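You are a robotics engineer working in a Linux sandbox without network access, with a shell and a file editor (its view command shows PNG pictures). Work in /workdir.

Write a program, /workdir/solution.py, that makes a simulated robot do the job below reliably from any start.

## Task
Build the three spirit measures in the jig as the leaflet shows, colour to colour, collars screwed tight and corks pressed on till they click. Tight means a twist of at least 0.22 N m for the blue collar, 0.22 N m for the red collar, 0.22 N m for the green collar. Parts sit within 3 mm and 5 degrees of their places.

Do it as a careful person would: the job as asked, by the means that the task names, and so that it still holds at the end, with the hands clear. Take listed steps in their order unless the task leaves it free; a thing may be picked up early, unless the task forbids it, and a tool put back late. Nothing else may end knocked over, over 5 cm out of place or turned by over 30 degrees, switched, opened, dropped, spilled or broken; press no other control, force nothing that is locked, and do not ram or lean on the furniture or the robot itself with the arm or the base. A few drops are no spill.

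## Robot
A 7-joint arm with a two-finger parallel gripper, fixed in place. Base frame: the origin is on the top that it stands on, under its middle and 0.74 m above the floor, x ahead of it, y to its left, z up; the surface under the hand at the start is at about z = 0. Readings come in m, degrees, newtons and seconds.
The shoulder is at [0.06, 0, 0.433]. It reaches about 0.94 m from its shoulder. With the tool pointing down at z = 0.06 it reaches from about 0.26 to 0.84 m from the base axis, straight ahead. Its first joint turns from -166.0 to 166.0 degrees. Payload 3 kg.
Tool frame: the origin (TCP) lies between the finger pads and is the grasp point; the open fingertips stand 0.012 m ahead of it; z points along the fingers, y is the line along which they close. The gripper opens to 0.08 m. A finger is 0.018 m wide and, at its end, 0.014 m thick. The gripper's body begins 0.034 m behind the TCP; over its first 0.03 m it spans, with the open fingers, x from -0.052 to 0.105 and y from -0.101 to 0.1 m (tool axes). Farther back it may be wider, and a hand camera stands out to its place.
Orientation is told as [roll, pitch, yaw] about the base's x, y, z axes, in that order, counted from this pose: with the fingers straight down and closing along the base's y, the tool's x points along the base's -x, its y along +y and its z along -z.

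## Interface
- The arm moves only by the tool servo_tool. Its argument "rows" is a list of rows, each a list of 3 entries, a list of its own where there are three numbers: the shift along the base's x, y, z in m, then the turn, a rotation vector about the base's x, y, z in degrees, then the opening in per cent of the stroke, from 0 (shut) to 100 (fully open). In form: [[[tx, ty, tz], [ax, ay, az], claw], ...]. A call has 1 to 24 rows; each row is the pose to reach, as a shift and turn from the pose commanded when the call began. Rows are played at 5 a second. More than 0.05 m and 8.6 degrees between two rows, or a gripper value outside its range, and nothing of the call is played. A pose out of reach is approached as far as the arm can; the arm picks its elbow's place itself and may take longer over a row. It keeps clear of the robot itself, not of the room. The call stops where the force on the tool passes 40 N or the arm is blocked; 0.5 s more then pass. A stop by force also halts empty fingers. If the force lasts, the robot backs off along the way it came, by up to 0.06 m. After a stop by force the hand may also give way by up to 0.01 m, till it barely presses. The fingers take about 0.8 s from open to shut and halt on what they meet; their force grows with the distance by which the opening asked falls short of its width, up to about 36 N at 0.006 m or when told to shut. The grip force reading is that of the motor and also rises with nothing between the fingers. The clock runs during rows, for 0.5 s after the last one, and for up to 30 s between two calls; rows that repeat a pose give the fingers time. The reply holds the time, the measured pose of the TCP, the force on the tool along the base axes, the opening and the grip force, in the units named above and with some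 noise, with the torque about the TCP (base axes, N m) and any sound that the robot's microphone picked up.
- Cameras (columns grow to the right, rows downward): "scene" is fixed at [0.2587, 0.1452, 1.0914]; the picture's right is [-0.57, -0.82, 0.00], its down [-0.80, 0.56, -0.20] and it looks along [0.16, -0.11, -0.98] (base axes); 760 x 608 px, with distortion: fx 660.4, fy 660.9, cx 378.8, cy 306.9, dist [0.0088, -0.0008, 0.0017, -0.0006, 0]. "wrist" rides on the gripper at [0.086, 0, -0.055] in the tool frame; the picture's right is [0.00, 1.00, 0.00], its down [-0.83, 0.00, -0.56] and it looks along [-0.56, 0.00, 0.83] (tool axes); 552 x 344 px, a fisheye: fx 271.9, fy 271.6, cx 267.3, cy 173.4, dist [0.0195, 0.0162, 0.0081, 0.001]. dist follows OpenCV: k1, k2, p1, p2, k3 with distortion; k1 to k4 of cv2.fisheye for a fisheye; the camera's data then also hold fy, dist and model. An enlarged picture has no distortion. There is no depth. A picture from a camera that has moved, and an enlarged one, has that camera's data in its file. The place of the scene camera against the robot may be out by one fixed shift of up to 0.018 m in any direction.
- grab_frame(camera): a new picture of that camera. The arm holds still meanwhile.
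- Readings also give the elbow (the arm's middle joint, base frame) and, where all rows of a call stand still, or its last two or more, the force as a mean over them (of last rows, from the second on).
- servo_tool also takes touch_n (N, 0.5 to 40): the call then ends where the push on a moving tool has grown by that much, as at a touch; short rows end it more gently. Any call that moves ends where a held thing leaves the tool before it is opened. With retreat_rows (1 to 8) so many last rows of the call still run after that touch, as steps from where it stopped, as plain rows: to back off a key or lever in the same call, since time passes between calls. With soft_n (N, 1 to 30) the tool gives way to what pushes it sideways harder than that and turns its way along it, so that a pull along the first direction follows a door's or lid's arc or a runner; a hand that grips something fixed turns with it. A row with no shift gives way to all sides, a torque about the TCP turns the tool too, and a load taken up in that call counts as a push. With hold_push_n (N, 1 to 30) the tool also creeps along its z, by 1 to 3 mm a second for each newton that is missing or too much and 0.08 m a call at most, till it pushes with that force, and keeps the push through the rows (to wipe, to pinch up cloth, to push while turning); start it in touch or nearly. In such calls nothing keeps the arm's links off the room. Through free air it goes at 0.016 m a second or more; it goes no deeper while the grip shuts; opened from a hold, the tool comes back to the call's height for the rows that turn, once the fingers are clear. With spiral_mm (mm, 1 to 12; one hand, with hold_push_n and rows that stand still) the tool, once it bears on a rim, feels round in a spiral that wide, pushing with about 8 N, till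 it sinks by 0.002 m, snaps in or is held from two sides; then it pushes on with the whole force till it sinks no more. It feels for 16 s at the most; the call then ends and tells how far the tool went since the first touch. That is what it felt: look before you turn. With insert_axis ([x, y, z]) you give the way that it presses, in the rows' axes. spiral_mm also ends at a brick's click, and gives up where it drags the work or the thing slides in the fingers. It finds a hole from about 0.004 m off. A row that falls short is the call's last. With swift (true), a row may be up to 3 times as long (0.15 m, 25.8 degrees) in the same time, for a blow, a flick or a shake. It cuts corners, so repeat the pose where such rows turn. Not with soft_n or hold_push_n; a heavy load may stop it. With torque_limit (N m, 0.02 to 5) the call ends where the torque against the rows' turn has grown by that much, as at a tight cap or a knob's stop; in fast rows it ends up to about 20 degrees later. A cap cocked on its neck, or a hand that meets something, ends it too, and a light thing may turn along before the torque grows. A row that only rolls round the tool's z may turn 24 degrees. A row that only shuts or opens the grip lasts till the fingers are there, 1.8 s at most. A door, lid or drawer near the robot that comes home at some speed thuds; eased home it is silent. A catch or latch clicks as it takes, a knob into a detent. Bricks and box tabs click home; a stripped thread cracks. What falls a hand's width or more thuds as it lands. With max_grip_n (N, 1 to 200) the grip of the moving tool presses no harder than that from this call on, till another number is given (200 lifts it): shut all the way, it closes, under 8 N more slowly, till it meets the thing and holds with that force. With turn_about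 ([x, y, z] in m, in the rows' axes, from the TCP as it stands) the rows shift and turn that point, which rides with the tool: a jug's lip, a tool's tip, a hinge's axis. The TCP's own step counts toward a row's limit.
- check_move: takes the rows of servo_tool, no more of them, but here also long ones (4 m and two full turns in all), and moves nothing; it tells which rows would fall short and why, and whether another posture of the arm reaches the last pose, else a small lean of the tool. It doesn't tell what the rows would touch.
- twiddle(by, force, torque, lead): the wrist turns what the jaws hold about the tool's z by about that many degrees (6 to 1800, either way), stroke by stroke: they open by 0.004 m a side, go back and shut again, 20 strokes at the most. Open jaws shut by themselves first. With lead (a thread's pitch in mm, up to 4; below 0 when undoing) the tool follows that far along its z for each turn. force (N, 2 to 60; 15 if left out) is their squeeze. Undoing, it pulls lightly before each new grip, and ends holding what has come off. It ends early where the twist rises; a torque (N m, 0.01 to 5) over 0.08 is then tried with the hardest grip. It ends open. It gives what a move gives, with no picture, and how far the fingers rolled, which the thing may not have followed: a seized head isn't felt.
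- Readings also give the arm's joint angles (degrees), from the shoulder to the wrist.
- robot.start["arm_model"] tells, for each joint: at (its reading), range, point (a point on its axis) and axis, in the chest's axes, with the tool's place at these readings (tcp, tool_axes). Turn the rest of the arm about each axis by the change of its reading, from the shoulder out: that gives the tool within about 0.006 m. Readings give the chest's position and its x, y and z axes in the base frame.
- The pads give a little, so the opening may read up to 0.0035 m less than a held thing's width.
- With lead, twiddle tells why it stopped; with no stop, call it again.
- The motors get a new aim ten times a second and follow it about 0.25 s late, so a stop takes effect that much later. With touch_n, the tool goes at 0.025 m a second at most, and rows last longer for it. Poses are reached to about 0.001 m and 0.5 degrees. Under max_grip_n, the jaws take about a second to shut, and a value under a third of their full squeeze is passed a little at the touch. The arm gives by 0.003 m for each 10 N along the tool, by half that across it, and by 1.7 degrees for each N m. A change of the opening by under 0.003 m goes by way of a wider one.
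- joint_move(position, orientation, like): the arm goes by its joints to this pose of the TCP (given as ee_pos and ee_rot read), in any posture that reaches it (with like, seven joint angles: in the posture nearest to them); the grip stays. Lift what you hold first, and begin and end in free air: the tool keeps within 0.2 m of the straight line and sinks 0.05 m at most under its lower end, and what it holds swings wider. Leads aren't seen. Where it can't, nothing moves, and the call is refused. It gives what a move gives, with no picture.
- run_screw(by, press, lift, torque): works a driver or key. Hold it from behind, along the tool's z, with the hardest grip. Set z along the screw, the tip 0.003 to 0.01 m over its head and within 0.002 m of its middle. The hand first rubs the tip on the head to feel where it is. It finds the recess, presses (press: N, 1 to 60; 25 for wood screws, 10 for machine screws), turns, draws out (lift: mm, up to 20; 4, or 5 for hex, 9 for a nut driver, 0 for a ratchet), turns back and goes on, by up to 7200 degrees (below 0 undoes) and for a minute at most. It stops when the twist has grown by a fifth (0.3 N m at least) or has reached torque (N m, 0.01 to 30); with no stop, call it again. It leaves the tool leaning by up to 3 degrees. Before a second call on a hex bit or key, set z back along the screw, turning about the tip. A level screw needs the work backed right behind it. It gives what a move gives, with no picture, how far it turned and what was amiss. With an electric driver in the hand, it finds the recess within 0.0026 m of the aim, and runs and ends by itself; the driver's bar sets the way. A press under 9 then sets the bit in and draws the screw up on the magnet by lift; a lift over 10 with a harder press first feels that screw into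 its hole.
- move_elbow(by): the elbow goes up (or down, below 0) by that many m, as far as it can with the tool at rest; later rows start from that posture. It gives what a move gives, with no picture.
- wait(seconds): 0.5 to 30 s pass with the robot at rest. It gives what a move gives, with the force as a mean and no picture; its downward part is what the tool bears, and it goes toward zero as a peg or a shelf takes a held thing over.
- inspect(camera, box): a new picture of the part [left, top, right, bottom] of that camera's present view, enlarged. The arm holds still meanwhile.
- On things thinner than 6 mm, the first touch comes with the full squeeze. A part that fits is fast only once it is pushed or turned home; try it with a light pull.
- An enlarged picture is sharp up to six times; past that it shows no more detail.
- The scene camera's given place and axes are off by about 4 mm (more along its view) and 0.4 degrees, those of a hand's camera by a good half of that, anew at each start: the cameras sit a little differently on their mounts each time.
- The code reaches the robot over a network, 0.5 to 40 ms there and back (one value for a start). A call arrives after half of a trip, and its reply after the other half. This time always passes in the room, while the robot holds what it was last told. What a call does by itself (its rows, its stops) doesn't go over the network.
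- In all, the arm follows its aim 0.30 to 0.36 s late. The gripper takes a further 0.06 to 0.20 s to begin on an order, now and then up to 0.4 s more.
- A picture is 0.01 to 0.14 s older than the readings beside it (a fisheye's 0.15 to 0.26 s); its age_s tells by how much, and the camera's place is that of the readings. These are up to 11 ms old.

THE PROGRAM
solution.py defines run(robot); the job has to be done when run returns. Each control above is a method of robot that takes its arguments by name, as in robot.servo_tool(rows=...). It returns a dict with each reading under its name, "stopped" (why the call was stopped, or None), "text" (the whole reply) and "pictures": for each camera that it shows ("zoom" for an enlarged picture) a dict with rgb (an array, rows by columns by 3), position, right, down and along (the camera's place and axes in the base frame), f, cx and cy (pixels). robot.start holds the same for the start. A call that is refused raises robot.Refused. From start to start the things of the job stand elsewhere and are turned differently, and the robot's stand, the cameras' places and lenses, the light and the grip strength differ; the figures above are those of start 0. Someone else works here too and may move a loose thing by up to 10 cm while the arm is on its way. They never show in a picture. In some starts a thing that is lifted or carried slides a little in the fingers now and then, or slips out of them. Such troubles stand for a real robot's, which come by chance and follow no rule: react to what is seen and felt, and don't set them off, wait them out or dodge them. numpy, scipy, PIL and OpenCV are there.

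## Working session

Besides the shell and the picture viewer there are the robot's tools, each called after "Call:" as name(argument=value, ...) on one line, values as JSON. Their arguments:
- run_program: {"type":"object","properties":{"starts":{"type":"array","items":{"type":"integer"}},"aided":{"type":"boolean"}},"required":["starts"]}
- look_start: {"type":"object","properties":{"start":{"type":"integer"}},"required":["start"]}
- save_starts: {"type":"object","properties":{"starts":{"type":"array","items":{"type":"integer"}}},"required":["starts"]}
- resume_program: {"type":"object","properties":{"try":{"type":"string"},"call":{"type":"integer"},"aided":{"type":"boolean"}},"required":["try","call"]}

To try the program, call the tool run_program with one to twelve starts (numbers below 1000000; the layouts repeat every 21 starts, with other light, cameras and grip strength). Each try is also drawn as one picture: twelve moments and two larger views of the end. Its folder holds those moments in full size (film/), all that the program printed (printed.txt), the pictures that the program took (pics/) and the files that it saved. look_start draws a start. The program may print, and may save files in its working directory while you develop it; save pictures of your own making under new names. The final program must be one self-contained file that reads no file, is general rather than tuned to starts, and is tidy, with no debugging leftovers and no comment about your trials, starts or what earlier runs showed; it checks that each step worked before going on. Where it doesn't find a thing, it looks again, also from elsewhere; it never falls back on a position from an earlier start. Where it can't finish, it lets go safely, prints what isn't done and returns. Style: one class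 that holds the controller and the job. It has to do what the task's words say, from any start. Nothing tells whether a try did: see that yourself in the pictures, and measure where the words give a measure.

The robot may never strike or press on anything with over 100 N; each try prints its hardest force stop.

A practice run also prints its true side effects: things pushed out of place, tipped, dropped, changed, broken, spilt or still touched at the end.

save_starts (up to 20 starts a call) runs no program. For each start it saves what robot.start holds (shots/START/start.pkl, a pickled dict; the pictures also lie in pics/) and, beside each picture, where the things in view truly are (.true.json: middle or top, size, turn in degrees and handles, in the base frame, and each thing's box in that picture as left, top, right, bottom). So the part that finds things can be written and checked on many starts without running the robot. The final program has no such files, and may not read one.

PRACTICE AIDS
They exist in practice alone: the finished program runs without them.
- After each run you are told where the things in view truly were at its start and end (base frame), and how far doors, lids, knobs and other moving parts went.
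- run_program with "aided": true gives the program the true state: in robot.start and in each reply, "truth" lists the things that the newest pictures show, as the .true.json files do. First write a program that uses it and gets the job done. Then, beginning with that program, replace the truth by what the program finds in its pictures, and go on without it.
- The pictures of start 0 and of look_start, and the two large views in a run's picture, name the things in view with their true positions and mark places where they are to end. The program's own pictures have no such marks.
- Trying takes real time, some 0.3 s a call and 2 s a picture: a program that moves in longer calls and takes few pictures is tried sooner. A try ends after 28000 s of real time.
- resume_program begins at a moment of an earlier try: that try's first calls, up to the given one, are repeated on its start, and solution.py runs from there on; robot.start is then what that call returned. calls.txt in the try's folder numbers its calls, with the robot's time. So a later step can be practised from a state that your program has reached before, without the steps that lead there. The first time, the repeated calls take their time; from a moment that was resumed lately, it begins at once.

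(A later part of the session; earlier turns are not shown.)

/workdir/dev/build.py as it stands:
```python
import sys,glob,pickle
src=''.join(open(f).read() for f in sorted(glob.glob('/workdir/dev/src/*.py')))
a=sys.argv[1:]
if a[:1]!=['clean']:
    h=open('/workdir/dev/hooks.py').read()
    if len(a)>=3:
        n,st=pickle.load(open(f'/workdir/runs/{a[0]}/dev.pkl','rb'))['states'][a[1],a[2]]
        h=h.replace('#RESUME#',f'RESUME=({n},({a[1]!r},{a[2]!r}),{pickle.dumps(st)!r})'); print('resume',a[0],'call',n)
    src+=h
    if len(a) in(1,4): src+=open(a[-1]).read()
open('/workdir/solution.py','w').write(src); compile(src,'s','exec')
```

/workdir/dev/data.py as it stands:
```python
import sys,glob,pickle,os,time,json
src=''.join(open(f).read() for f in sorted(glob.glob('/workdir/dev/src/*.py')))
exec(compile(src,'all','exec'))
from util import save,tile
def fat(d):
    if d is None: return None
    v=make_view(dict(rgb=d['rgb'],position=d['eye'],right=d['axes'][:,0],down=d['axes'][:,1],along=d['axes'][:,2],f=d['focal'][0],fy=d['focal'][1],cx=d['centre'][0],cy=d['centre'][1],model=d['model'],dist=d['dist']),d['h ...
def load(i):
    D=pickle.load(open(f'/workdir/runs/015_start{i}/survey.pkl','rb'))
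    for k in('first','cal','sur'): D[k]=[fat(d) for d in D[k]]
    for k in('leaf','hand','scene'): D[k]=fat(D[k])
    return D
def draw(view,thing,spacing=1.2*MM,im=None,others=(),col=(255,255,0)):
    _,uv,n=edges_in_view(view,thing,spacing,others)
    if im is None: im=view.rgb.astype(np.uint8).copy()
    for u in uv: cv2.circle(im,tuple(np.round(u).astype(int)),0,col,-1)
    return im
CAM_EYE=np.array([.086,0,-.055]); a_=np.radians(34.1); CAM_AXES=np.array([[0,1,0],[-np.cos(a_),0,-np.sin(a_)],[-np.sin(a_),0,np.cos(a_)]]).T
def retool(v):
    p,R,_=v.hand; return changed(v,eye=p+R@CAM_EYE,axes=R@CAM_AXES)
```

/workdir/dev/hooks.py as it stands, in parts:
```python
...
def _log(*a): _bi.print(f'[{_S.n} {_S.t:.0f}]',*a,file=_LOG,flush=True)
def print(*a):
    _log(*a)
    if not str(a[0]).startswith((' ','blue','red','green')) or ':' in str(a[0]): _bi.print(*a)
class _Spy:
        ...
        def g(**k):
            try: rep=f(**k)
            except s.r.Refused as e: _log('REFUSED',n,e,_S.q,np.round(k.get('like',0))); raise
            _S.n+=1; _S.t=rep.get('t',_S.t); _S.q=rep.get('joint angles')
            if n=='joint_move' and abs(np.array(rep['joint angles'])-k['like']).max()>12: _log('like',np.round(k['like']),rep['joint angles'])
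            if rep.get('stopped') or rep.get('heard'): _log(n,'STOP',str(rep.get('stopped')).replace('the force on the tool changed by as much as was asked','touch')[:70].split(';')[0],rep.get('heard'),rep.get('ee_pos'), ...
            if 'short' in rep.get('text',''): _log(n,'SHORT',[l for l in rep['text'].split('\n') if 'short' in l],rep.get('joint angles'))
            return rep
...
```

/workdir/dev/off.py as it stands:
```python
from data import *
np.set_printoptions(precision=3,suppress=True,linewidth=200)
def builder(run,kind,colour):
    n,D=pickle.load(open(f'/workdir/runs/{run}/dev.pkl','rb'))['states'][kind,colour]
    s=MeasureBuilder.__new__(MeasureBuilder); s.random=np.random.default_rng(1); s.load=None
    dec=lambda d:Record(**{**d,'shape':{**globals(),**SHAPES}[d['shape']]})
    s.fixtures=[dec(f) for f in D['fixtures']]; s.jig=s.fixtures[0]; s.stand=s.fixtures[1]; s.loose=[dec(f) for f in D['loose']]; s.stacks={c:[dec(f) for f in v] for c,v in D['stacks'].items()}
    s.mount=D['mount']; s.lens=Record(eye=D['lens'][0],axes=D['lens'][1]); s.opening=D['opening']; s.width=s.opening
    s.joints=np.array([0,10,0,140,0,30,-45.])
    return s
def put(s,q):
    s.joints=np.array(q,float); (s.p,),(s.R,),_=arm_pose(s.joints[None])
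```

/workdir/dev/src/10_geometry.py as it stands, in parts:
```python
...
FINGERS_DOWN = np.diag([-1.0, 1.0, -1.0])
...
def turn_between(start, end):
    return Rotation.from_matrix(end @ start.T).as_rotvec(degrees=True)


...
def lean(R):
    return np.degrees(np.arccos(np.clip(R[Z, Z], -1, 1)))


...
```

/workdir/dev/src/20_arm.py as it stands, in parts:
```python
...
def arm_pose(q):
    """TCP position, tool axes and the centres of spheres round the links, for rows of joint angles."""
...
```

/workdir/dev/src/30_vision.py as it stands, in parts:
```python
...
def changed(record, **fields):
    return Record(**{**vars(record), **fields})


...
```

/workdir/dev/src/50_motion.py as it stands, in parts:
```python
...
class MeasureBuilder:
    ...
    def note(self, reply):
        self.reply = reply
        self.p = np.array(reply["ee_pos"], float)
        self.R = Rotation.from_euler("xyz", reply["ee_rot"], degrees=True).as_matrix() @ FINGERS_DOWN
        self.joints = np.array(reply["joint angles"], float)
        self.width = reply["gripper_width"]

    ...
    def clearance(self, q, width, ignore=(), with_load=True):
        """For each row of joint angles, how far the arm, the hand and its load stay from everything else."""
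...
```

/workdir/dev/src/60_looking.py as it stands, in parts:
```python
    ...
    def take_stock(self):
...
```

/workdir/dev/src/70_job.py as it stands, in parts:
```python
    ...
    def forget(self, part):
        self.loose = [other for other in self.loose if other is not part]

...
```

```bash
cd /workdir/dev && cat > t3.py <<'E'
from off import *
import re
seen=set(); rows=[]
for i in range(1,10):
    L=open(f'/workdir/runs/020_start{i}/log.txt').read().split('\n')
    for j,l in enumerate(L):
        if 'REFUSED' not in l: continue
        m=re.findall(r'\[([^\]]*)\]',l); a=np.array(eval('['+m[1]+']')); b=np.array(m[2].split(),float)
        key=(i,m[1],m[2])
        if key in seen: continue
        seen.add(key)
        p,R,_=arm_pose(np.linspace(a,b,21)); g=R[:,2,:]
        ang=lambda u,v:np.degrees(np.arccos(np.clip((u*v).sum(-1),-1,1)))
        from scipy.spatial.transform import Slerp
        S=Slerp([0,1],Rotation.from_matrix(R[[0,-1]]))(np.linspace(0,1,21)).as_matrix()
        rows.append([i,ang(g[0],g[-1]),ang(g,g[0]).max(),np.minimum(ang(g,g[0]),ang(g,g[-1])).max(),ang(g,S[:,2,:]).max(),ang(R[0,:,2],R[-1,:,2]),np.linalg.norm(turn_between(R[0],R[-1])),*a[3:],*b[3:]])
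rows=np.array(rows); np.set_printoptions(precision=0)
print(len(rows)); print(np.percentile(rows[:,1:7],[0,5,10,25,50,75],axis=0))
print(rows[np.argsort(rows[:,2])][:45:2])
E
python t3.py
```

```text
167
[[ 3.  3.  1.  0.  1.  3.]
 [ 4.  4.  2.  0.  3. 20.]
 [ 5.  5.  3.  1.  4. 24.]
 [15. 15.  9.  2.  6. 40.]
 [23. 23. 12.  2. 11. 70.]
 [29. 29. 15.  4. 18. 89.]]
[[   4.    3.    3.    1.    2.    3.    7.  152.  -54.    8. -162.  151. -102.   -8. -140.]
 [   4.    3.    3.    2.    2.    2.   11.  152.  -54.    8. -162.  151. -102.   -8. -145.]
 [   2.    4.    4.    2.    1.    4.   29.  165.  -44.   51.  -96.  170.  -70.   48.  -29.]
 [   2.    4.    4.    3.    0.    4.   91.  165.  -44.   51.  -96.  170.  -69.   48. -149.]
 [   2.    4.    4.    2.    0.    4.   81.  167.  -49.   36.  -94.  169.  -73.   54. -137.]
 [   8.    4.    5.    2.    2.   12.   25.  135.  -63.    1.  -79.  142. -112.  -14.  -58.]
 [   2.    5.    5.    3.    1.    5.   19.  165.  -44.   51.  -96.  170.  -71.   50.  -38.]
 [   8.    4.    5.    2.    2.   12.   29.  135.  -63.    1.  -79.  142. -111.  -14.  -64.]
 [   2.    5.    5.    3.    0.    4.   71.  167.  -49.   36.  -94.  170.  -71.   51. -128.]
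 [   4.    7.    7.    3.    3.   11.   23.  160.  -54.   10.   53.  159. -108.   -9.   64.]
 [   4.    8.    8.    5.    2.   21.   72.  157.  -84.    7.  -80.  167. -137.  -14. -107.]
 [   3.   10.   10.    5.    2.    8.   23.  148.   36.    4.  -80.  148.   93.   -9. -114.]
 [   8.   11.   11.    6.    4.   15.   18.  143. -103.   -4. -151.  153. -160.  -29. -107.]
 [   6.   11.   11.    7.    3.   18.   56.  124.   50.   16. -139.  135.  105.   -7. -142.]
 [   2.   11.   12.    7.    5.   11.   42.  131.  -34.   71. -120.  169.  -73.   54. -137.]
 [   4.   13.   13.    6.    3.   13.   14.  161. -115.   -3.  -38.  165. -146.  -13.    4.]
 [   7.   14.   14.    8.    4.    8.   21.  129.  -56.   14.   12.  142. -109.   -7.   25.]
 [   4.   14.   14.    7.    1.    7.   39.  145.  -84.    3. -132.  147. -117.  -11.  -80.]
 [   4.   14.   14.    8.    2.    3.   42.  152.  -54.    8. -162.  151. -103.   -8. -175.]
 [   7.   15.   15.    7.    3.   15.   24.  148.  -78.    8. -104.  150. -119.  -11.  -71.]
 [   4.   15.   15.    8.    1.    6.   42.  145.  -84.    3. -132.  147. -118.  -11. -160.]
 [   8.   15.   15.    8.    1.   12.   63.  135.  -63.    1.  -79.  142. -112.  -14.  -98.]
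 [   3.   16.   16.    9.    6.   20.   20.  120.   54.   17.  -48.  135.  108.   -6. -102.]]
```

```bash
cd /workdir/dev && grep -h "like" ../runs/020_start*/log.txt | cut -c1-150 | awk 'NR%4==0' | head -20; sed -n 5,16p ../runs/020_start7/log.txt | cut -c1-170; cat > exp1.py <<'E'
def EXPERIMENT(b):
    b.take_stock()
    part=[p for p in b.loose if p.kind=='body' and p.colour=='blue'][0]
    R0=b.R; b.forget(part)
    b.load=changed(part,p=np.array([0,0,.125]),R=FINGERS_DOWN,width=b.width); b.opening=0
    rng=np.random.default_rng(0); out=[]
    def hop(q):
        a=b.joints.copy(); (p,),(R,),_=arm_pose(q[None])
        ang=Rotation.from_matrix(R @ FINGERS_DOWN).as_euler("xyz", degrees=True)
        try: b.note(b.robot.joint_move(position=p.tolist(),orientation=ang.tolist(),like=q.tolist())); ok=1
        except b.robot.Refused: ok=0
        out.append((ok,a,q,b.joints.copy())); _log('HOP',ok,a.round(),q.round(),b.joints.round(),b.reply['text'][:0]); return ok
    goal=np.array([-2,11,24,154,75,-8,50.]); a=b.joints.copy()
    for s in (1,.8,.6,.5,.4,.3,.2,.1):
        if hop(a+s*(goal-a)): break
    for s in np.arange(s+.1,1.01,.1): hop(a+s*(goal-a))
    for i in range(110):
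        for _ in range(200):
            q=np.clip(b.joints+rng.normal(0,[10,8,12,8,40,14,40])*rng.uniform(.3,1.2),[-40,-20,-60,120,-160,-29,-200],[60,30,60,170,160,30,110])
            line=np.linspace(b.joints,q,8)
            if lean(-arm_pose(q[None])[1][0])<35 and b.clearance(line,.007)[2:].min()>.04: break
        else: continue
        hop(q)
    _pk.dump(out,open('hops.pkl','wb'))
E
python build.py 020_start7 body blue exp1.py
```

```text
[190 392] like [-31.  -1.  91. 158.  69.   5.   1.] [-18.6, -0.2, 78.8, 158.0, 68.1, 4.1, 1.3]
[110 352] like [ -8.   1. -60. 153. -59.  16. -11.] [-22.3, 0.9, -44.9, 153.2, -59.1, 16.9, -10.7]
[429 892] like [  8.  -1.  48. 163.   0.  18. -10.] [44.7, -0.4, 10.6, 162.6, -0.4, 18.1, -9.3]
[50 104]     way fetch 36 cost 2.6 gap 115 tilt 0 [ -1  19  43 142 150 -27  88]
[53 107]     recognise body blue 0.85 [ 6.4 -5.6  0. ]
[53 107]     fit003 sight_part body p [321.6 171.6   0. ] d [-0.3  0.3  0. ] rot [0.  0.  0.6] sup 0.77
[57 116] REFUSED joint_move it found no way there; nothing moved [-2.1, 19.3, 43.0, 141.7, 150.1, -27.0, 86.2] [ -2.  11.  24. 154.  75.  -8.  50.]
[58 120] REFUSED joint_move it found no way there; nothing moved [2.4, 13.6, 26.2, 150.2, 99.7, -14.6, 2.4] [  6.   8.  10. 159.  50.  -2. -83.]
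[60 125]     way deliver 2 cost 1.1 gap 62 tilt 0 [ -3   2   6 167   0  12  13]
[62 126]     fit004 measure_load body p [-7.000e-01 -1.000e-01  1.256e+02] d [ 0.3 -0.1  0.4] rot [-0.   0.2 -0.1] sup 0.77
[64 129] servo_tool STOP stopped in row 5: touch None [0.3952, 0.0208, 0.1331] [0.1, 0.4, 0.7] 0.0071
[64 129]   body touched True short -0.5 None
[68 133]     fit005 check_seat body p [396.5  21.4   7.7] d [ 1.   0.9 -0.3] rot [-0.1 -0.2  0.3] sup 0.74
[68 133]     fit006 measure_body body p [396.   21.3   8. ] d [0.6 0.8 0. ] rot [-0.1  0.1 -0.1] sup 0.72
[68 133]   seat [ 1.   0.9 -0.3] lean 0.2 support 0.74
resume 020_start7 call 48
```

Call:
resume_program(try="020_start7", call=57)

```text
start 7: the program ran to its end; ended at 303 s after 118 calls; force stops 0; side effects: ms body gin is still touched; picture: runs/021_start7/film.png
truly, at the start (base frame, m): blue valve body middle [0.322, 0.171, 0.075], turned -146.0 degrees; seal ring middle [0.544, 0.219, 0.004], turned 4.0 degrees; plunger middle [0.512, 0.022, 0.013], turned 93.0 degrees; sight tube middle [0.221, 0.037, 0.022], turned -167.0 degrees; red valve body middle [0.542, 0.354, 0.082], turned 165.0 degrees; seal ring middle [0.625, 0.016, 0.004], turned -50.0 degrees; plunger middle [0.634, 0.227, 0.013], turned -78.0 degrees; sight tube middle [0.233, -0.213, 0.022], turned -158.0 degrees; spacer ring middle [0.381, -0.154, 0.011], turned 105.0 degrees; green valve body middle [0.485, -0.124, 0.075], turned -172.0 degrees; seal ring middle [0.811, 0.067, 0.004], turned -109.0 degrees; plunger middle [0.778, -0.02, 0.013], turned -32.0 degrees; sight tube middle [0.338, -0.309, 0.022], turned -63.0 degrees; blue collar middle [0.134, -0.304, 0.007], turned 10.0 degrees; blue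 cork middle [0.268, -0.335, 0.015], turned 37.0 degrees; red collar middle [0.13, -0.197, 0.007], turned -125.0 degrees
truly, at the end (base frame, m): blue valve body middle [0.414, 0.351, 0.304], turned 2.0 degrees; seal ring middle [0.544, 0.219, 0.004], turned 4.0 degrees; plunger middle [0.512, 0.022, 0.013], turned 93.0 degrees; sight tube middle [0.221, 0.037, 0.022], turned -167.0 degrees; seal ring middle [0.625, 0.016, 0.004], turned -50.0 degrees; plunger middle [0.634, 0.227, 0.013], turned -78.0 degrees; sight tube middle [0.233, -0.213, 0.022], turned -158.0 degrees; spacer ring middle [0.381, -0.154, 0.011], turned 105.0 degrees; green valve body middle [0.485, -0.124, 0.075], turned -172.0 degrees; seal ring middle [0.811, 0.067, 0.004], turned -109.0 degrees; plunger middle [0.778, -0.02, 0.013], turned -32.0 degrees; sight tube middle [0.338, -0.309, 0.022], turned -63.0 degrees; blue collar middle [0.134, -0.304, 0.007], turned 10.0 degrees; blue cork middle [0.268, -0.335, 0.015], turned 37.0 degrees; red collar middle [0.13, -0.197, 0.007], turned -125.0 degrees; red cork middle [0.304, -0.399, 0.015], turned 112.0 degrees
real 454 s cpu 7
```

```bash
cd /workdir/dev && grep HOP ../runs/021_start7/log.txt | head -14 | cut -c1-170; cat > t4.py <<'E'
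from off import *
H=pickle.load(open('/workdir/runs/021_start7/hops.pkl','rb')); rows=[]
from scipy.spatial.transform import Slerp
ang=lambda u,v:np.degrees(np.arccos(np.clip((u*v).sum(-1),-1,1)))
for ok,a,b,c in H:
    p,R,_=arm_pose(np.linspace(a,b,21)); g=R[:,2,:]; le=np.array([lean(-r) for r in R])
    rows.append([ok,ang(g[0],g[-1]),ang(g,g[0]).max(),np.minimum(ang(g,g[0]),ang(g,g[-1])).max(),le[0],le[-1],le.max()-max(le[0],le[-1]),ang(R[0,:,2],R[-1,:,2]),*a[4:],*b[4:],abs(c-b).max()*ok])
rows=np.array(rows); np.set_printoptions(precision=0,linewidth=200)
print(len(rows),rows[:,0].sum())
print(rows[rows[:,0]==0][:25]); A=rows[rows[:,0]==1]; print(A[np.argsort(-A[:,3])][:12]); print(np.percentile(A[:,1:8],[50,90,100],axis=0), A[:,-1].max())
E
python t4.py
```

```text
[49 0] HOP 0 [ -2.  19.  43. 142. 150. -27.  86.] [ -2.  11.  24. 154.  75.  -8.  50.] [ -2.  19.  43. 142. 150. -27.  86.] 
[49 0] HOP 0 [ -2.  19.  43. 142. 150. -27.  86.] [ -2.  13.  28. 152.  90. -12.  57.] [ -2.  19.  43. 142. 150. -27.  86.] 
[50 116] HOP 1 [ -2.  19.  43. 142. 150. -27.  86.] [ -2.  14.  32. 149. 105. -16.  64.] [ -1.  14.  30. 149. 106. -15.  63.] 
[51 117] HOP 1 [ -1.  14.  30. 149. 106. -15.  63.] [ -2.  14.  30. 150.  98. -14.  61.] [  0.  13.  28. 150.  99. -13.  60.] 
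[52 118] HOP 1 [  0.  13.  28. 150.  99. -13.  60.] [ -2.  13.  28. 152.  90. -12.  57.] [ -1.  13.  27. 151.  94. -12.  54.] 
[53 119] HOP 1 [ -1.  13.  27. 151.  94. -12.  54.] [ -2.  12.  26. 153.  83. -10.  54.] [ -2.  12.  26. 151.  88. -10.  48.] 
[54 120] HOP 1 [ -2.  12.  26. 151.  88. -10.  48.] [ -2.  11.  24. 154.  75.  -8.  50.] [ -2.  12.  24. 153.  81.  -8.  44.] 
[55 122] HOP 1 [ -2.  12.  24. 153.  81.  -8.  44.] [ -0.  10.  31. 153.  61.  -3.  94.] [  0.  10.  31. 153.  62.  -3.  93.] 
[56 125] HOP 1 [  0.  10.  31. 153.  62.  -3.  93.] [ -3.   6.  28. 153.  19.  -5.  71.] [ -2.   6.  27. 153.  21.  -5.  69.] 
[57 127] HOP 1 [ -2.   6.  27. 153.  21.  -5.  69.] [ -7.   4.  31. 161.  17.  12.  45.] [ -6.   4.  31. 160.  16.  12.  45.] 
[58 128] HOP 1 [ -6.   4.  31. 160.  16.  12.  45.] [ -1.   4.  25. 156.   5.  15.  19.] [ -7.   4.  31. 156.   3.  14.  21.] 
[59 130] HOP 1 [ -7.   4.  31. 156.   3.  14.  21.] [ -8.   7.  32. 158. -14.  13.  40.] [ -7.   7.  32. 158. -13.  14.  40.] 
[60 131] HOP 1 [ -7.   7.  32. 158. -13.  14.  40.] [  1.  11.  34. 153. -13.  18.  17.] [  0.  12.  34. 153. -13.  17.  17.] 
[61 133] HOP 1 [  0.  12.  34. 153. -13.  17.  17.] [  4.  16.  23. 149. -27.   4.  75.] [  3.  16.  23. 149. -28.   4.  75.] 
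117 111.0
[[   0.   18.   19.   12.    0.   18.    0.   18.  150.  -27.   86.   75.   -8.   50.    0.]
 [   0.   18.   18.   11.    0.   18.    0.   18.  150.  -27.   86.   90.  -12.   57.    0.]
 [   0.   27.   27.   14.   28.   32.    0.   14.   62.  -16.    7.  106.  -29.   40.    0.]
 [   0.   44.   44.   24.   28.   28.    0.    5.   85.  -22.   20.  110.  -20.   96.    0.]
 [   0.   33.   33.   17.   34.   27.    0.   15.  -69.   -4.  -48. -101.   -7.  -96.    0.]
 [   0.    8.   10.    4.   18.   25.    1.   21. -118.  -14.  -41.  -47.    4.  -80.    0.]]
[[   1.   47.   47.   24.   31.   25.    0.   16.   67.    3.  -28.   11.   -5.  -74.    1.]
 [   1.   46.   46.   24.   26.   32.    0.   36.    2.   29.   34.   43.   30.   62.    0.]
 [   1.   39.   39.   20.   28.   31.    0.    5.  -81.    1.   76.  -43.   -6.  103.    1.]
 [   1.   34.   34.   18.   27.   18.    0.   15.   39.   20.   77.   -8.   13.   60.    2.]
 [   1.   32.   32.   16.   23.   23.    0.   23.  -66.   28. -108.  -57.   17.  -64.    3.]
 [   1.   30.   30.   15.   14.   26.    0.   13. -138.  -23.  111. -125.  -23.   43.    1.]
 [   1.   28.   28.   15.   29.   11.    0.   24.   57.   13.  109.   32.   30.   61.    1.]
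 [   1.   29.   29.   15.   34.   18.    0.   17.  -61.   23.   92.  -22.   30.  110.    1.]
 [   1.   28.   28.   14.   30.   15.    0.   18.  -82.  -23.   46.  -56.  -13.  107.    6.]
 [   1.   27.   27.   13.   29.   21.    0.   12.   -3.   -2.  108.   49.   16.  110.    1.]
 [   1.   26.   26.   13.   30.   29.    0.    2.  -27.   -5.   66.   -5.   -1.  110.    2.]
 [   1.   26.   26.   13.   19.   26.    0.    8.   62.   -3.   93.   19.   -5.   71.    2.]]
[[10. 10.  5. 25. 25.  0. 10.]
 [26. 26. 13. 33. 33.  0. 19.]
 [47. 47. 24. 35. 35.  2. 36.]] 20.24908252453986
```

```bash
cd /workdir && grep -v "REFUSED\|no way\|recognise" runs/020_start6/log.txt | sed -n '3,200p' | cut -c1-150 | grep -A60 "blue seal call"; echo; grep -v "REFUSED\|no way\|recognise" runs/020_start9/log.txt | grep -A12 "green body call" | cut -c1-260; ls runs/020_start6/setb* runs/020_start9/setb*
```

```text
[132 270] ===== blue seal call 132
[134 276]     way fetch 36 cost 3.3 gap 16 tilt 0 [  36   41  -17  123 -146  -20  -89]
[137 279]     fit015 sight_part seal p [406.7 166.1   0. ] d [-0.1 -0.1  0. ] rot [0. 0. 0.] sup 0.61
[144 298]     way deliver 27 cost 2.4 gap 29 tilt 0 [  47    2    8  163    0   15 -185]
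[146 299]     fit016 measure_load seal p [-0.3  0.1 14.5] d [-0.8  0.1  0.9] rot [-0.2  0.1  0. ] sup 0.83
[146 299]     fit017 measure_body body p [264.9 294.1   8. ] d [ 0.2 -0.4  0. ] rot [-0.1 -0.1 -0. ] sup 0.72
[162 317]   seal touched False short 0.3 None
[166 321]     fit018 check_seat seal p [265.  294.4  65. ] d [ 0.1  0.3 -2. ] rot [ 0.8  1.  -0. ] sup 0.35
[166 321]   seat [ 0.1  0.3 -2. ] lean 1.2 support 0.35
[166 321] ===== red seal call 166
[168 331]     way fetch 36 cost 4.8 gap 16 tilt 12 [ 67  36  -6 130 -18  22 -41]
[171 333]     fit019 sight_part seal p [313.7 407.9   0. ] d [-0.1  0.1  0. ] rot [0. 0. 0.] sup 0.64
[178 355] joint_move STOP the held thing left the tool thud [0.348, 0.3255, 0.2424] [0.1, 0.2, 0.4] 0.0
[178 355] red seal: the seal slipped out of the fingers
[180 355]     at [0.348 0.326 0.242] 0.0
[183 364]     way fetch 72 cost 4.5 gap 17 tilt 12 [ 80  33   7 136 -16  24   1]
[186 366]     fit020 sight_part seal p [ 79.3 424.9   0. ] d [-0.2  0.2  0. ] rot [0. 0. 0.] sup 0.62
[193 383]     way deliver 36 cost 3.0 gap 32 tilt 12 [ 47  -9  -2 169  -3  32  -2]
[195 384]     fit021 measure_load seal p [-4.   0.1 15.6] d [-0.8  0.1  1. ] rot [-0.2 -0.  -0. ] sup 0.77
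[195 384]     fit022 measure_body body p [264.8 200.4   8. ] d [ 0.  -0.1  0. ] rot [ 0.1 -0.1  0.1] sup 0.78
[197 387]   seal touched False short 0.3 None
[201 391]     fit023 check_seat seal p [264.2 200.2  67.4] d [-0.2 -0.   0.4] rot [ 1.4 -2.3  0. ] sup 0.36
[201 391]   seat [-0.2 -0.   0.4] lean 3.1 support 0.36
[201 391] ===== green seal call 201
[226 425] loose 13 [('seal', None, [352, 324], 0.92), ('spacer', None, [385, 60], 0.91), ('collar', 'green', [480, -237], 0.89), ('collar', 'blue', [2
[228 449]     way fetch 13 cost 4.5 gap 17 tilt 12 [  38   33    7  137   14   20 -149]
[231 451]     fit024 sight_part seal p [352.7 323.6   0. ] d [-0.1  0.1  0. ] rot [0. 0. 0.] sup 0.63
[232 456] servo_tool STOP stopped in row 3: touch None [0.3599, 0.3227, 0.0434] [0.5, 0.3, 1.6] 0.0569
[232 456] green seal: the fingers met something beside the seal
[234 456]     at [0.36  0.323 0.043] 0.0569
[238 470]     way fetch 6 cost 5.0 gap 13 tilt 12 [ 41  32   5 138  29  17  37]
[241 472]     fit025 sight_part seal p [352.7 323.5   0. ] d [ 0.1 -0.1  0. ] rot [0. 0. 0.] sup 0.66
[251 503] green seal: the seal can't be put in place as it is held
[253 503]     at [0.471 0.206 0.253] 0.0375
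[255 511] green seal: the seal can't be put in place as it is held
[257 511]     at [0.514 0.197 0.342] 0.0375

[92 172] ===== green body call 92
[94 178]     way fetch 36 cost 0.5 gap 59 tilt 0 [  55   34    1  106   -1   39 -104]
[97 180]     fit011 sight_part body p [419.2 530.    0. ] d [0.1 0.1 0. ] rot [ 0.   0.  -0.6] sup 0.69
[103 194] green body: the body slipped out of the fingers
[105 194]     at [0.264 0.306 0.179] 0.0
[132 235] loose 16 [('seal', None, [456, 618], 0.94), ('seal', None, [93, 601], 0.93), ('seal', None, [220, 612], 0.93), ('collar', 'blue', [316, 19], 0.91), ('collar', 'red', [358, 159], 0.88), ('collar', 'green', [406, 345], 0.87), ('spacer', None, [397, -71
[160 289] loose 16 [('seal', None, [456, 618], 0.92), ('seal', None, [91, 601], 0.91), ('seal', None, [220, 611], 0.91), ('collar', 'blue', [316, 19], 0.88), ('collar', 'red', [359, 160], 0.88), ('collar', 'green', [406, 346], 0.84), ('plunger', None, [358, 70
[160 289] green body: no body was found
[162 289]     at [0.374 0.654 0.346] 0.01
[190 344] loose 16 [('seal', None, [456, 618], 0.94), ('seal', None, [92, 601], 0.93), ('seal', None, [221, 611], 0.93), ('collar', 'blue', [316, 18], 0.91), ('collar', 'red', [358, 159], 0.89), ('collar', 'green', [406, 345], 0.86), ('spacer', None, [395, -71
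[218 400] loose 16 [('seal', None, [456, 619], 0.92), ('seal', None, [221, 611], 0.92), ('seal', None, [91, 601], 0.91), ('collar', 'blue', [316, 17], 0.88), ('collar', 'red', [358, 160], 0.88), ('collar', 'green', [406, 344], 0.84), ('plunger', None, [358, 70
[218 400] green body: no body was found
[220 400]     at [0.374 0.654 0.346] 0.0201
runs/020_start6/setback178_scene.jpg
runs/020_start6/setback179_wrist.jpg
runs/020_start6/setback232_scene.jpg
runs/020_start6/setback233_wrist.jpg
runs/020_start6/setback251_scene.jpg
runs/020_start6/setback252_wrist.jpg
runs/020_start6/setback255_scene.jpg
runs/020_start6/setback256_wrist.jpg
runs/020_start6/setback88_scene.jpg
runs/020_start6/setback89_wrist.jpg
runs/020_start6/setback93_scene.jpg
runs/020_start6/setback94_wrist.jpg
runs/020_start9/setback103_scene.jpg
runs/020_start9/setback104_wrist.jpg
runs/020_start9/setback160_scene.jpg
runs/020_start9/setback161_wrist.jpg
runs/020_start9/setback218_scene.jpg
runs/020_start9/setback219_wrist.jpg
```

```bash
cd /workdir && grep "REFUSED" -v runs/020_start9/log.txt | sed -n '/green body call/,+8p' | cut -c1-200; sed -n 98,105p runs/020_start9/calls.txt; grep -v "REFUSED\|no way\|recognise" runs/020_start4/log.txt | grep -A9 "blue seal call" | cut -c1-150; python -c "
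import cv2,numpy as np
f=['020_start6/fit016','020_start6/fit018','020_start6/fit022','020_start6/fit023','020_start9/setback104_wrist','020_start6/setback179_wrist']
a=[cv2.resize(cv2.imread(f'runs/{x}.jpg'),(500,500)) for x in f]
cv2.imwrite('/tmp/a.png',np.vstack([np.hstack(a[:3]),np.hstack(a[3:])]))"; grep -h "  seat " runs/020_start*/log.txt | awk '{print $NF}' | sort | head -12 | tr '\n' ' '
```

```text
[92 172] ===== green body call 92
[94 178]     way fetch 36 cost 0.5 gap 59 tilt 0 [  55   34    1  106   -1   39 -104]
[97 180]     recognise body green 0.83 [-2.5  0.8  0. ]
[97 180]     fit011 sight_part body p [419.2 530.    0. ] d [0.1 0.1 0. ] rot [ 0.   0.  -0.6] sup 0.69
[103 194] green body: the body slipped out of the fingers
[105 194]     at [0.264 0.306 0.179] 0.0
[132 235] loose 16 [('seal', None, [456, 618], 0.94), ('seal', None, [93, 601], 0.93), ('seal', None, [220, 612], 0.93), ('collar', 'blue', [316, 19], 0.91), ('collar', 'red', [358, 159], 0.88), ('col
[160 289] loose 16 [('seal', None, [456, 618], 0.92), ('seal', None, [91, 601], 0.91), ('seal', None, [220, 611], 0.91), ('collar', 'blue', [316, 19], 0.88), ('collar', 'red', [359, 160], 0.88), ('col
[160 289] green body: no body was found
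98 185.9 s servo_tool
99 186.9 s servo_tool
100 188.3 s servo_tool
101 189.7 s servo_tool
102 192.8 s joint_move
103 194.5 s joint_move
104 194.5 s grab_frame
105 194.5 s grab_frame
[144 288] ===== blue seal call 144
[147 297]     way fetch 65 cost 4.0 gap 17 tilt 0 [ 54  30   0 150   6   0  28]
[150 300]     fit015 sight_part seal p [308.5 311.5   0. ] d [ 0.2 -0.   0. ] rot [0. 0. 0.] sup 0.59
[158 320]     way deliver 23 cost 3.6 gap 26 tilt 0 [  1  11  63 158 150 -19  88]
[160 321]     fit016 measure_load seal p [ 0.  -0.4 15. ] d [-0.4 -0.4  1. ] rot [-0.3  0.3  0. ] sup 0.83
[160 321]     fit017 measure_body body p [190.7 183.7   8. ] d [-0.9 -0.1  0. ] rot [-0.1 -0.2 -0.3] sup 0.67
[161 323]   seal touched False short 0.2 None
[165 327]     fit018 check_seat seal p [190.7 183.8  66.4] d [ 0.2  0.1 -0.6] rot [-1.6  0.9  0. ] sup 0.31
[165 327]   seat [ 0.2  0.1 -0.6] lean 1.7 support 0.31
[165 327] ===== red seal call 165
0.31 0.35 0.36 0.42 0.59 0.59 0.59 0.59 0.60 0.60 0.65 0.66 
```

View /tmp/a.png

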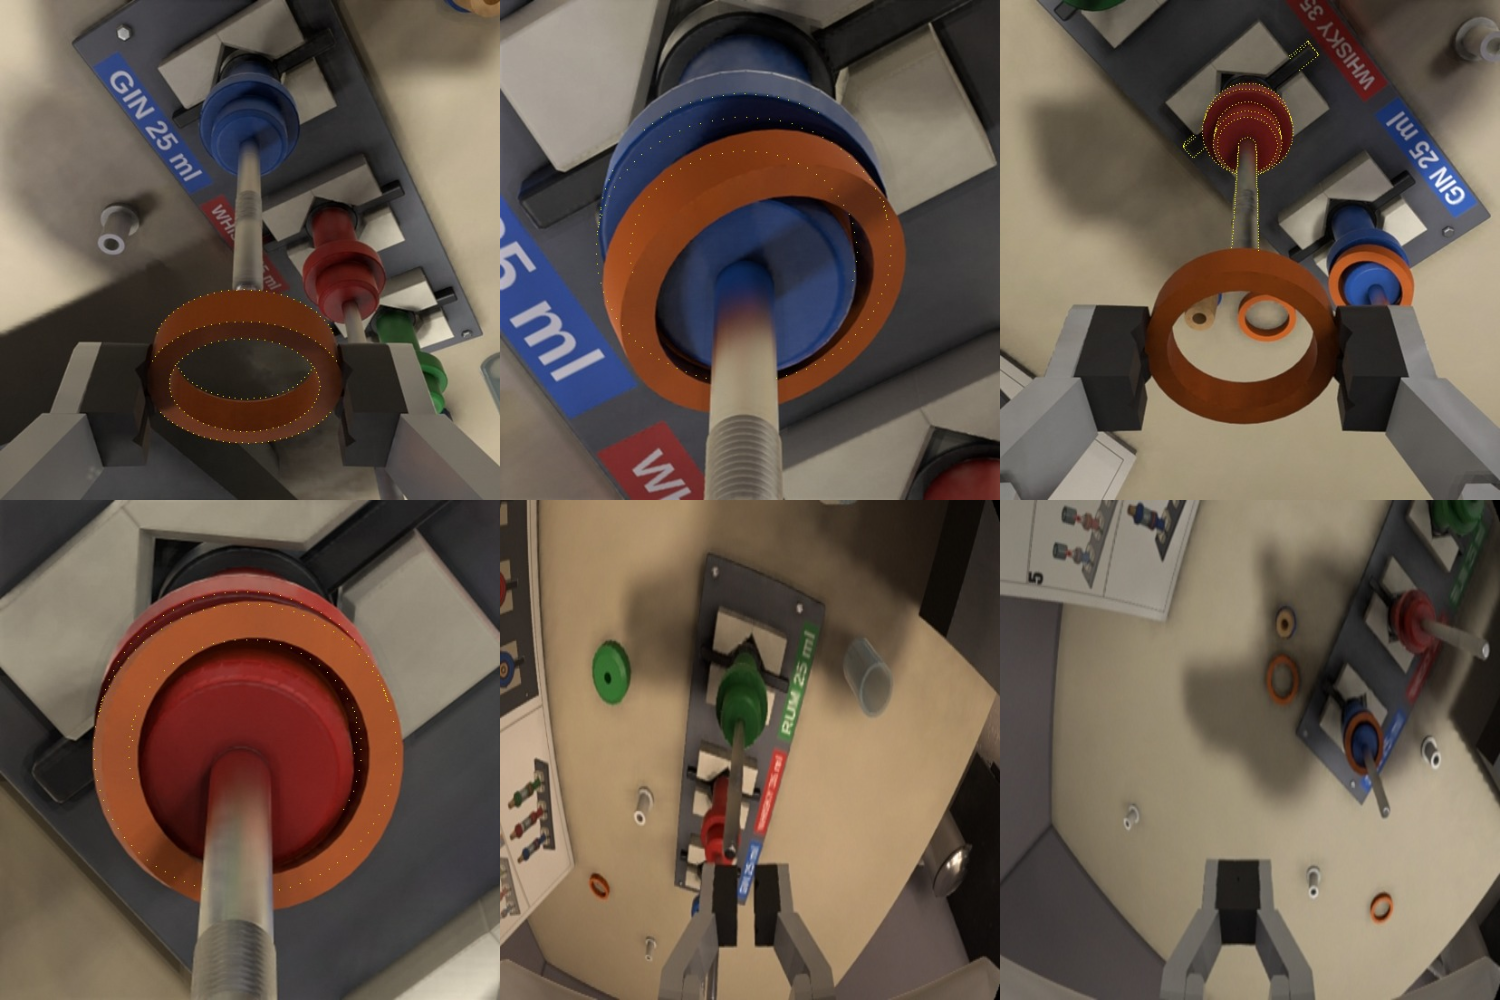

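```bash
cd /workdir/dev && cat ba.py; ls ../runs/020_start8/pics | head -8; ls ../runs/020_start8/pics | wc -l; grep -h "calibrate" ../runs/020_start*/log.txt | cut -c20-170
```

```text
from data import *
def ba(groups,shape_fn,dims,dsig,doubt,iters=5,spacing=1.5*MM,reach=(5,4,3,2.5,2.5,2.5,2.5,2.5),log=True):
    """groups: list of Record(views, thing, mount, others)"""
    names=list(dims); d=np.array([dims[k] for k in names],float); d0=d.copy(); nd=len(d); doubt=np.pad(np.array(doubt,float),(0,12-len(doubt))); free=np.flatnonzero(doubt)
    ds=np.array([dsig.get(k,dsig['*']) for k in names])
    for it in range(iters):
        sh=shape_fn(**dict(zip(names,d))); shd=[shape_fn(**dict(zip(names,d+1e-4*np.eye(nd)[k]))) for k in range(nd)]
        H=np.diag(1/ds**2); g=(d0-d)/ds**2; parts=[]; allr=[]
        for G in groups:
            G.thing=changed(G.thing,shape=sh); rows=[];gaps=[];ws=[]
            for v in G.views:
                vv=remounted(v,G.mount); T=G.thing; eye=(vv.eye-T.p)@T.R
                pts,tan=outline(sh,eye,spacing); W=pts@T.R.T+T.p; m=in_sight(vv,W,[T,*G.others])
                if m.sum()<10: continue
                uv=project(vv,W[m]); n=unit(project(vv,W[m]+tan[m]@T.R.T*1e-4)-uv)[:,::-1]*[1,-1]
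                gap,w=edge_offsets(v,uv,n,reach[it]); cols=[]
                for k in range(nd):
                    pk=outline(shd[k],eye,spacing)[0]
                    cols.append(((project(vv,pk[m]@T.R.T+T.p)-uv)*n).sum(1)/1e-4 if len(pk)==len(pts) else 0*gap)
                for i in free:
                    x=np.eye(12)[i]*doubt*0.01
                    cols.append(((project(remounted(v,G.mount+x[6:]),pts[m]@(turn(x[3:6])@T.R).T+T.p+x[:3])-uv)*n).sum(1)/0.01)
                rows.append(np.column_stack(cols));gaps.append(gap);ws.append(w)
            if not rows: parts.append(None); continue
            J=np.vstack(rows);gap=np.concatenate(gaps);w0=np.concatenate(ws);w=0.1*w0/(1+(gap/(0.3*reach[it]))**2)**2; allr.append(gap[w0>.5])
            A=J.T@(J*w[:,None]);b=J.T@(w*gap); A[nd:,nd:]+=np.eye(len(free)); 
            b[nd:]-=(np.r_[np.zeros(6),G.mount]/np.where(doubt>0,doubt,1))[free]
            Ci=np.linalg.inv(A[nd:,nd:]); H+=A[:nd,:nd]-A[:nd,nd:]@Ci@A[nd:,:nd]; g+=b[:nd]-A[:nd,nd:]@Ci@b[nd:]; parts.append((Ci,A[nd:,:nd],b[nd:]))
        st=np.linalg.solve(H,g); d+=st
        for G,P in zip(groups,parts):
            if P is None: continue
            x=np.zeros(12); x[free]=P[0]@(P[2]-P[1]@st); x*=doubt
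            G.thing=changed(G.thing,p=G.thing.p+x[:3],R=turn(x[3:6])@G.thing.R); G.mount=G.mount+x[6:]
    if log: print('med',round(np.median(abs(np.concatenate(allr))),3),dict(zip(names,np.round(d,2).tolist())))
    return dict(zip(names,d))
def jigfn(x0,x1,hy,t,pitch,bx,by,h,l0,l1,ly):
    boxes, marks = [[(x0, -hy, 0), (x1, hy, t)]], []
    for y in (pitch,0,-pitch):
        boxes.append([(-bx, y - by, t), (bx, y + by, h)])
        label = [(l0, y - ly, t), (l1, y - ly, t), (l1, y + ly, t), (l0, y + ly, t)]
        marks += zip(label, label[1:])
    return make_shape(None, boxes, marks)
if __name__=='__main__':
    G=[];stand=placed(ROBOT_STAND,ORIGIN,UPRIGHT)
    for i in range(10):
        D=load(i); t=time.time(); j=max((match_jig(v) for v in D['cal'][:1]),key=lambda j:j.match)
        f=fit_pose(D['cal'],j,[.005,.005,0,0,0,3,.002,.002,.002,.3,.3,.3],reach=16,spacing=2*MM,others=[stand])
        print(i,round(j.match,2),np.round(f.p*1e3,1),round(heading(f.R[:,0]),2),np.round(f.mount[:3]*1e3,2),np.round(f.mount[3:],2),round(f.support,2),round(time.time()-t,1))
        G.append(Record(views=D['cal'],thing=f,mount=f.mount,others=[stand]))
    dims=dict(x0=-63.75,x1=49.3,hy=150.5,t=8,pitch=94,bx=32,by=29,h=21.5,l0=-61.2,l1=-47.9,ly=42.4)
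    ba(G,jigfn,dims,{'*':2,'t':0.001},[.005,.005,0,0,0,3,.002,.002,.002,.3,.3,.3],iters=6,spacing=2.5*MM)
    for g in G: print(np.round(g.thing.p*1e3,1),np.round(g.mount[:3]*1e3,2),np.round(g.mount[3:],2))
    pickle.dump([(g.thing.p,g.thing.R,g.mount) for g in G],open('cal.pkl','wb'))
    save('/tmp/a.png',tile([draw(remounted(v,G[4].mount),G[4].thing,3*MM,others=[stand]) for v in G[4].views[:4]],2))
000_scene.json
000_scene.png
000_wrist.json
000_wrist.png
001_wrist.json
001_wrist.png
003_scene.json
003_scene.png
150
calibrate jig p [265.2 300.    0. ] d [-0.6  0.6  0. ] rot [ 0.   0.  -0.1] sup 0.84 mount [ 0.29 -0.75 -5.35 -0.07 -0.04  0.19  0.12]
calibrate jig p [265.1 299.7   0. ] d [0.5 2.  0. ] rot [0.  0.  0.3] sup 0.83 mount [ 1.86 -0.29 -2.96 -0.15  0.13 -0.19  0.47]
calibrate jig p [399.4  24.8   0. ] d [-0.3 -1.1  0. ] rot [ 0.   0.  -0.8] sup 0.83 mount [ 0.06  1.62 -6.23 -0.03 -0.18  0.18  0.45]
calibrate jig p [258.  116.6   0. ] d [-3.1 -3.7  0. ] rot [ 0.   0.  -0.4] sup 0.84 mount [-1.69 -3.9   3.95 -0.03 -0.31  0.3   0.25]
calibrate jig p [364.2 -10.4   0. ] d [-2.9  1.8  0. ] rot [ 0.   0.  -0.1] sup 0.78 mount [ 1.39 -2.65 -3.75 -0.01 -0.3   0.02  0.2 ]
calibrate jig p [265.  200.2   0. ] d [1.2 1.6 0. ] rot [ 0.  0. -0.] sup 0.84 mount [ 1.31  1.07  0.42 -0.01  0.01  0.02 -0.04]
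calibrate jig p [328.9 -45.9   0. ] d [4.1 6.4 0. ] rot [0.  0.  0.3] sup 0.81 mount [ 1.93  2.13  6.43 -0.51  0.29 -0.12  0.27]
calibrate jig p [265.3 300.    0. ] d [3.2 0.5 0. ] rot [ 0.   0.  -0.4] sup 0.83 mount [-0.52  2.58  0.55 -0.19  0.1   0.4   0.47]
calibrate jig p [265.  399.7   0. ] d [-2.5 -1.6  0. ] rot [ 0.   0.  -0.1] sup 0.83 mount [-1.73 -3.18 -4.9  -0.26 -0.12  0.12  0.36]
```

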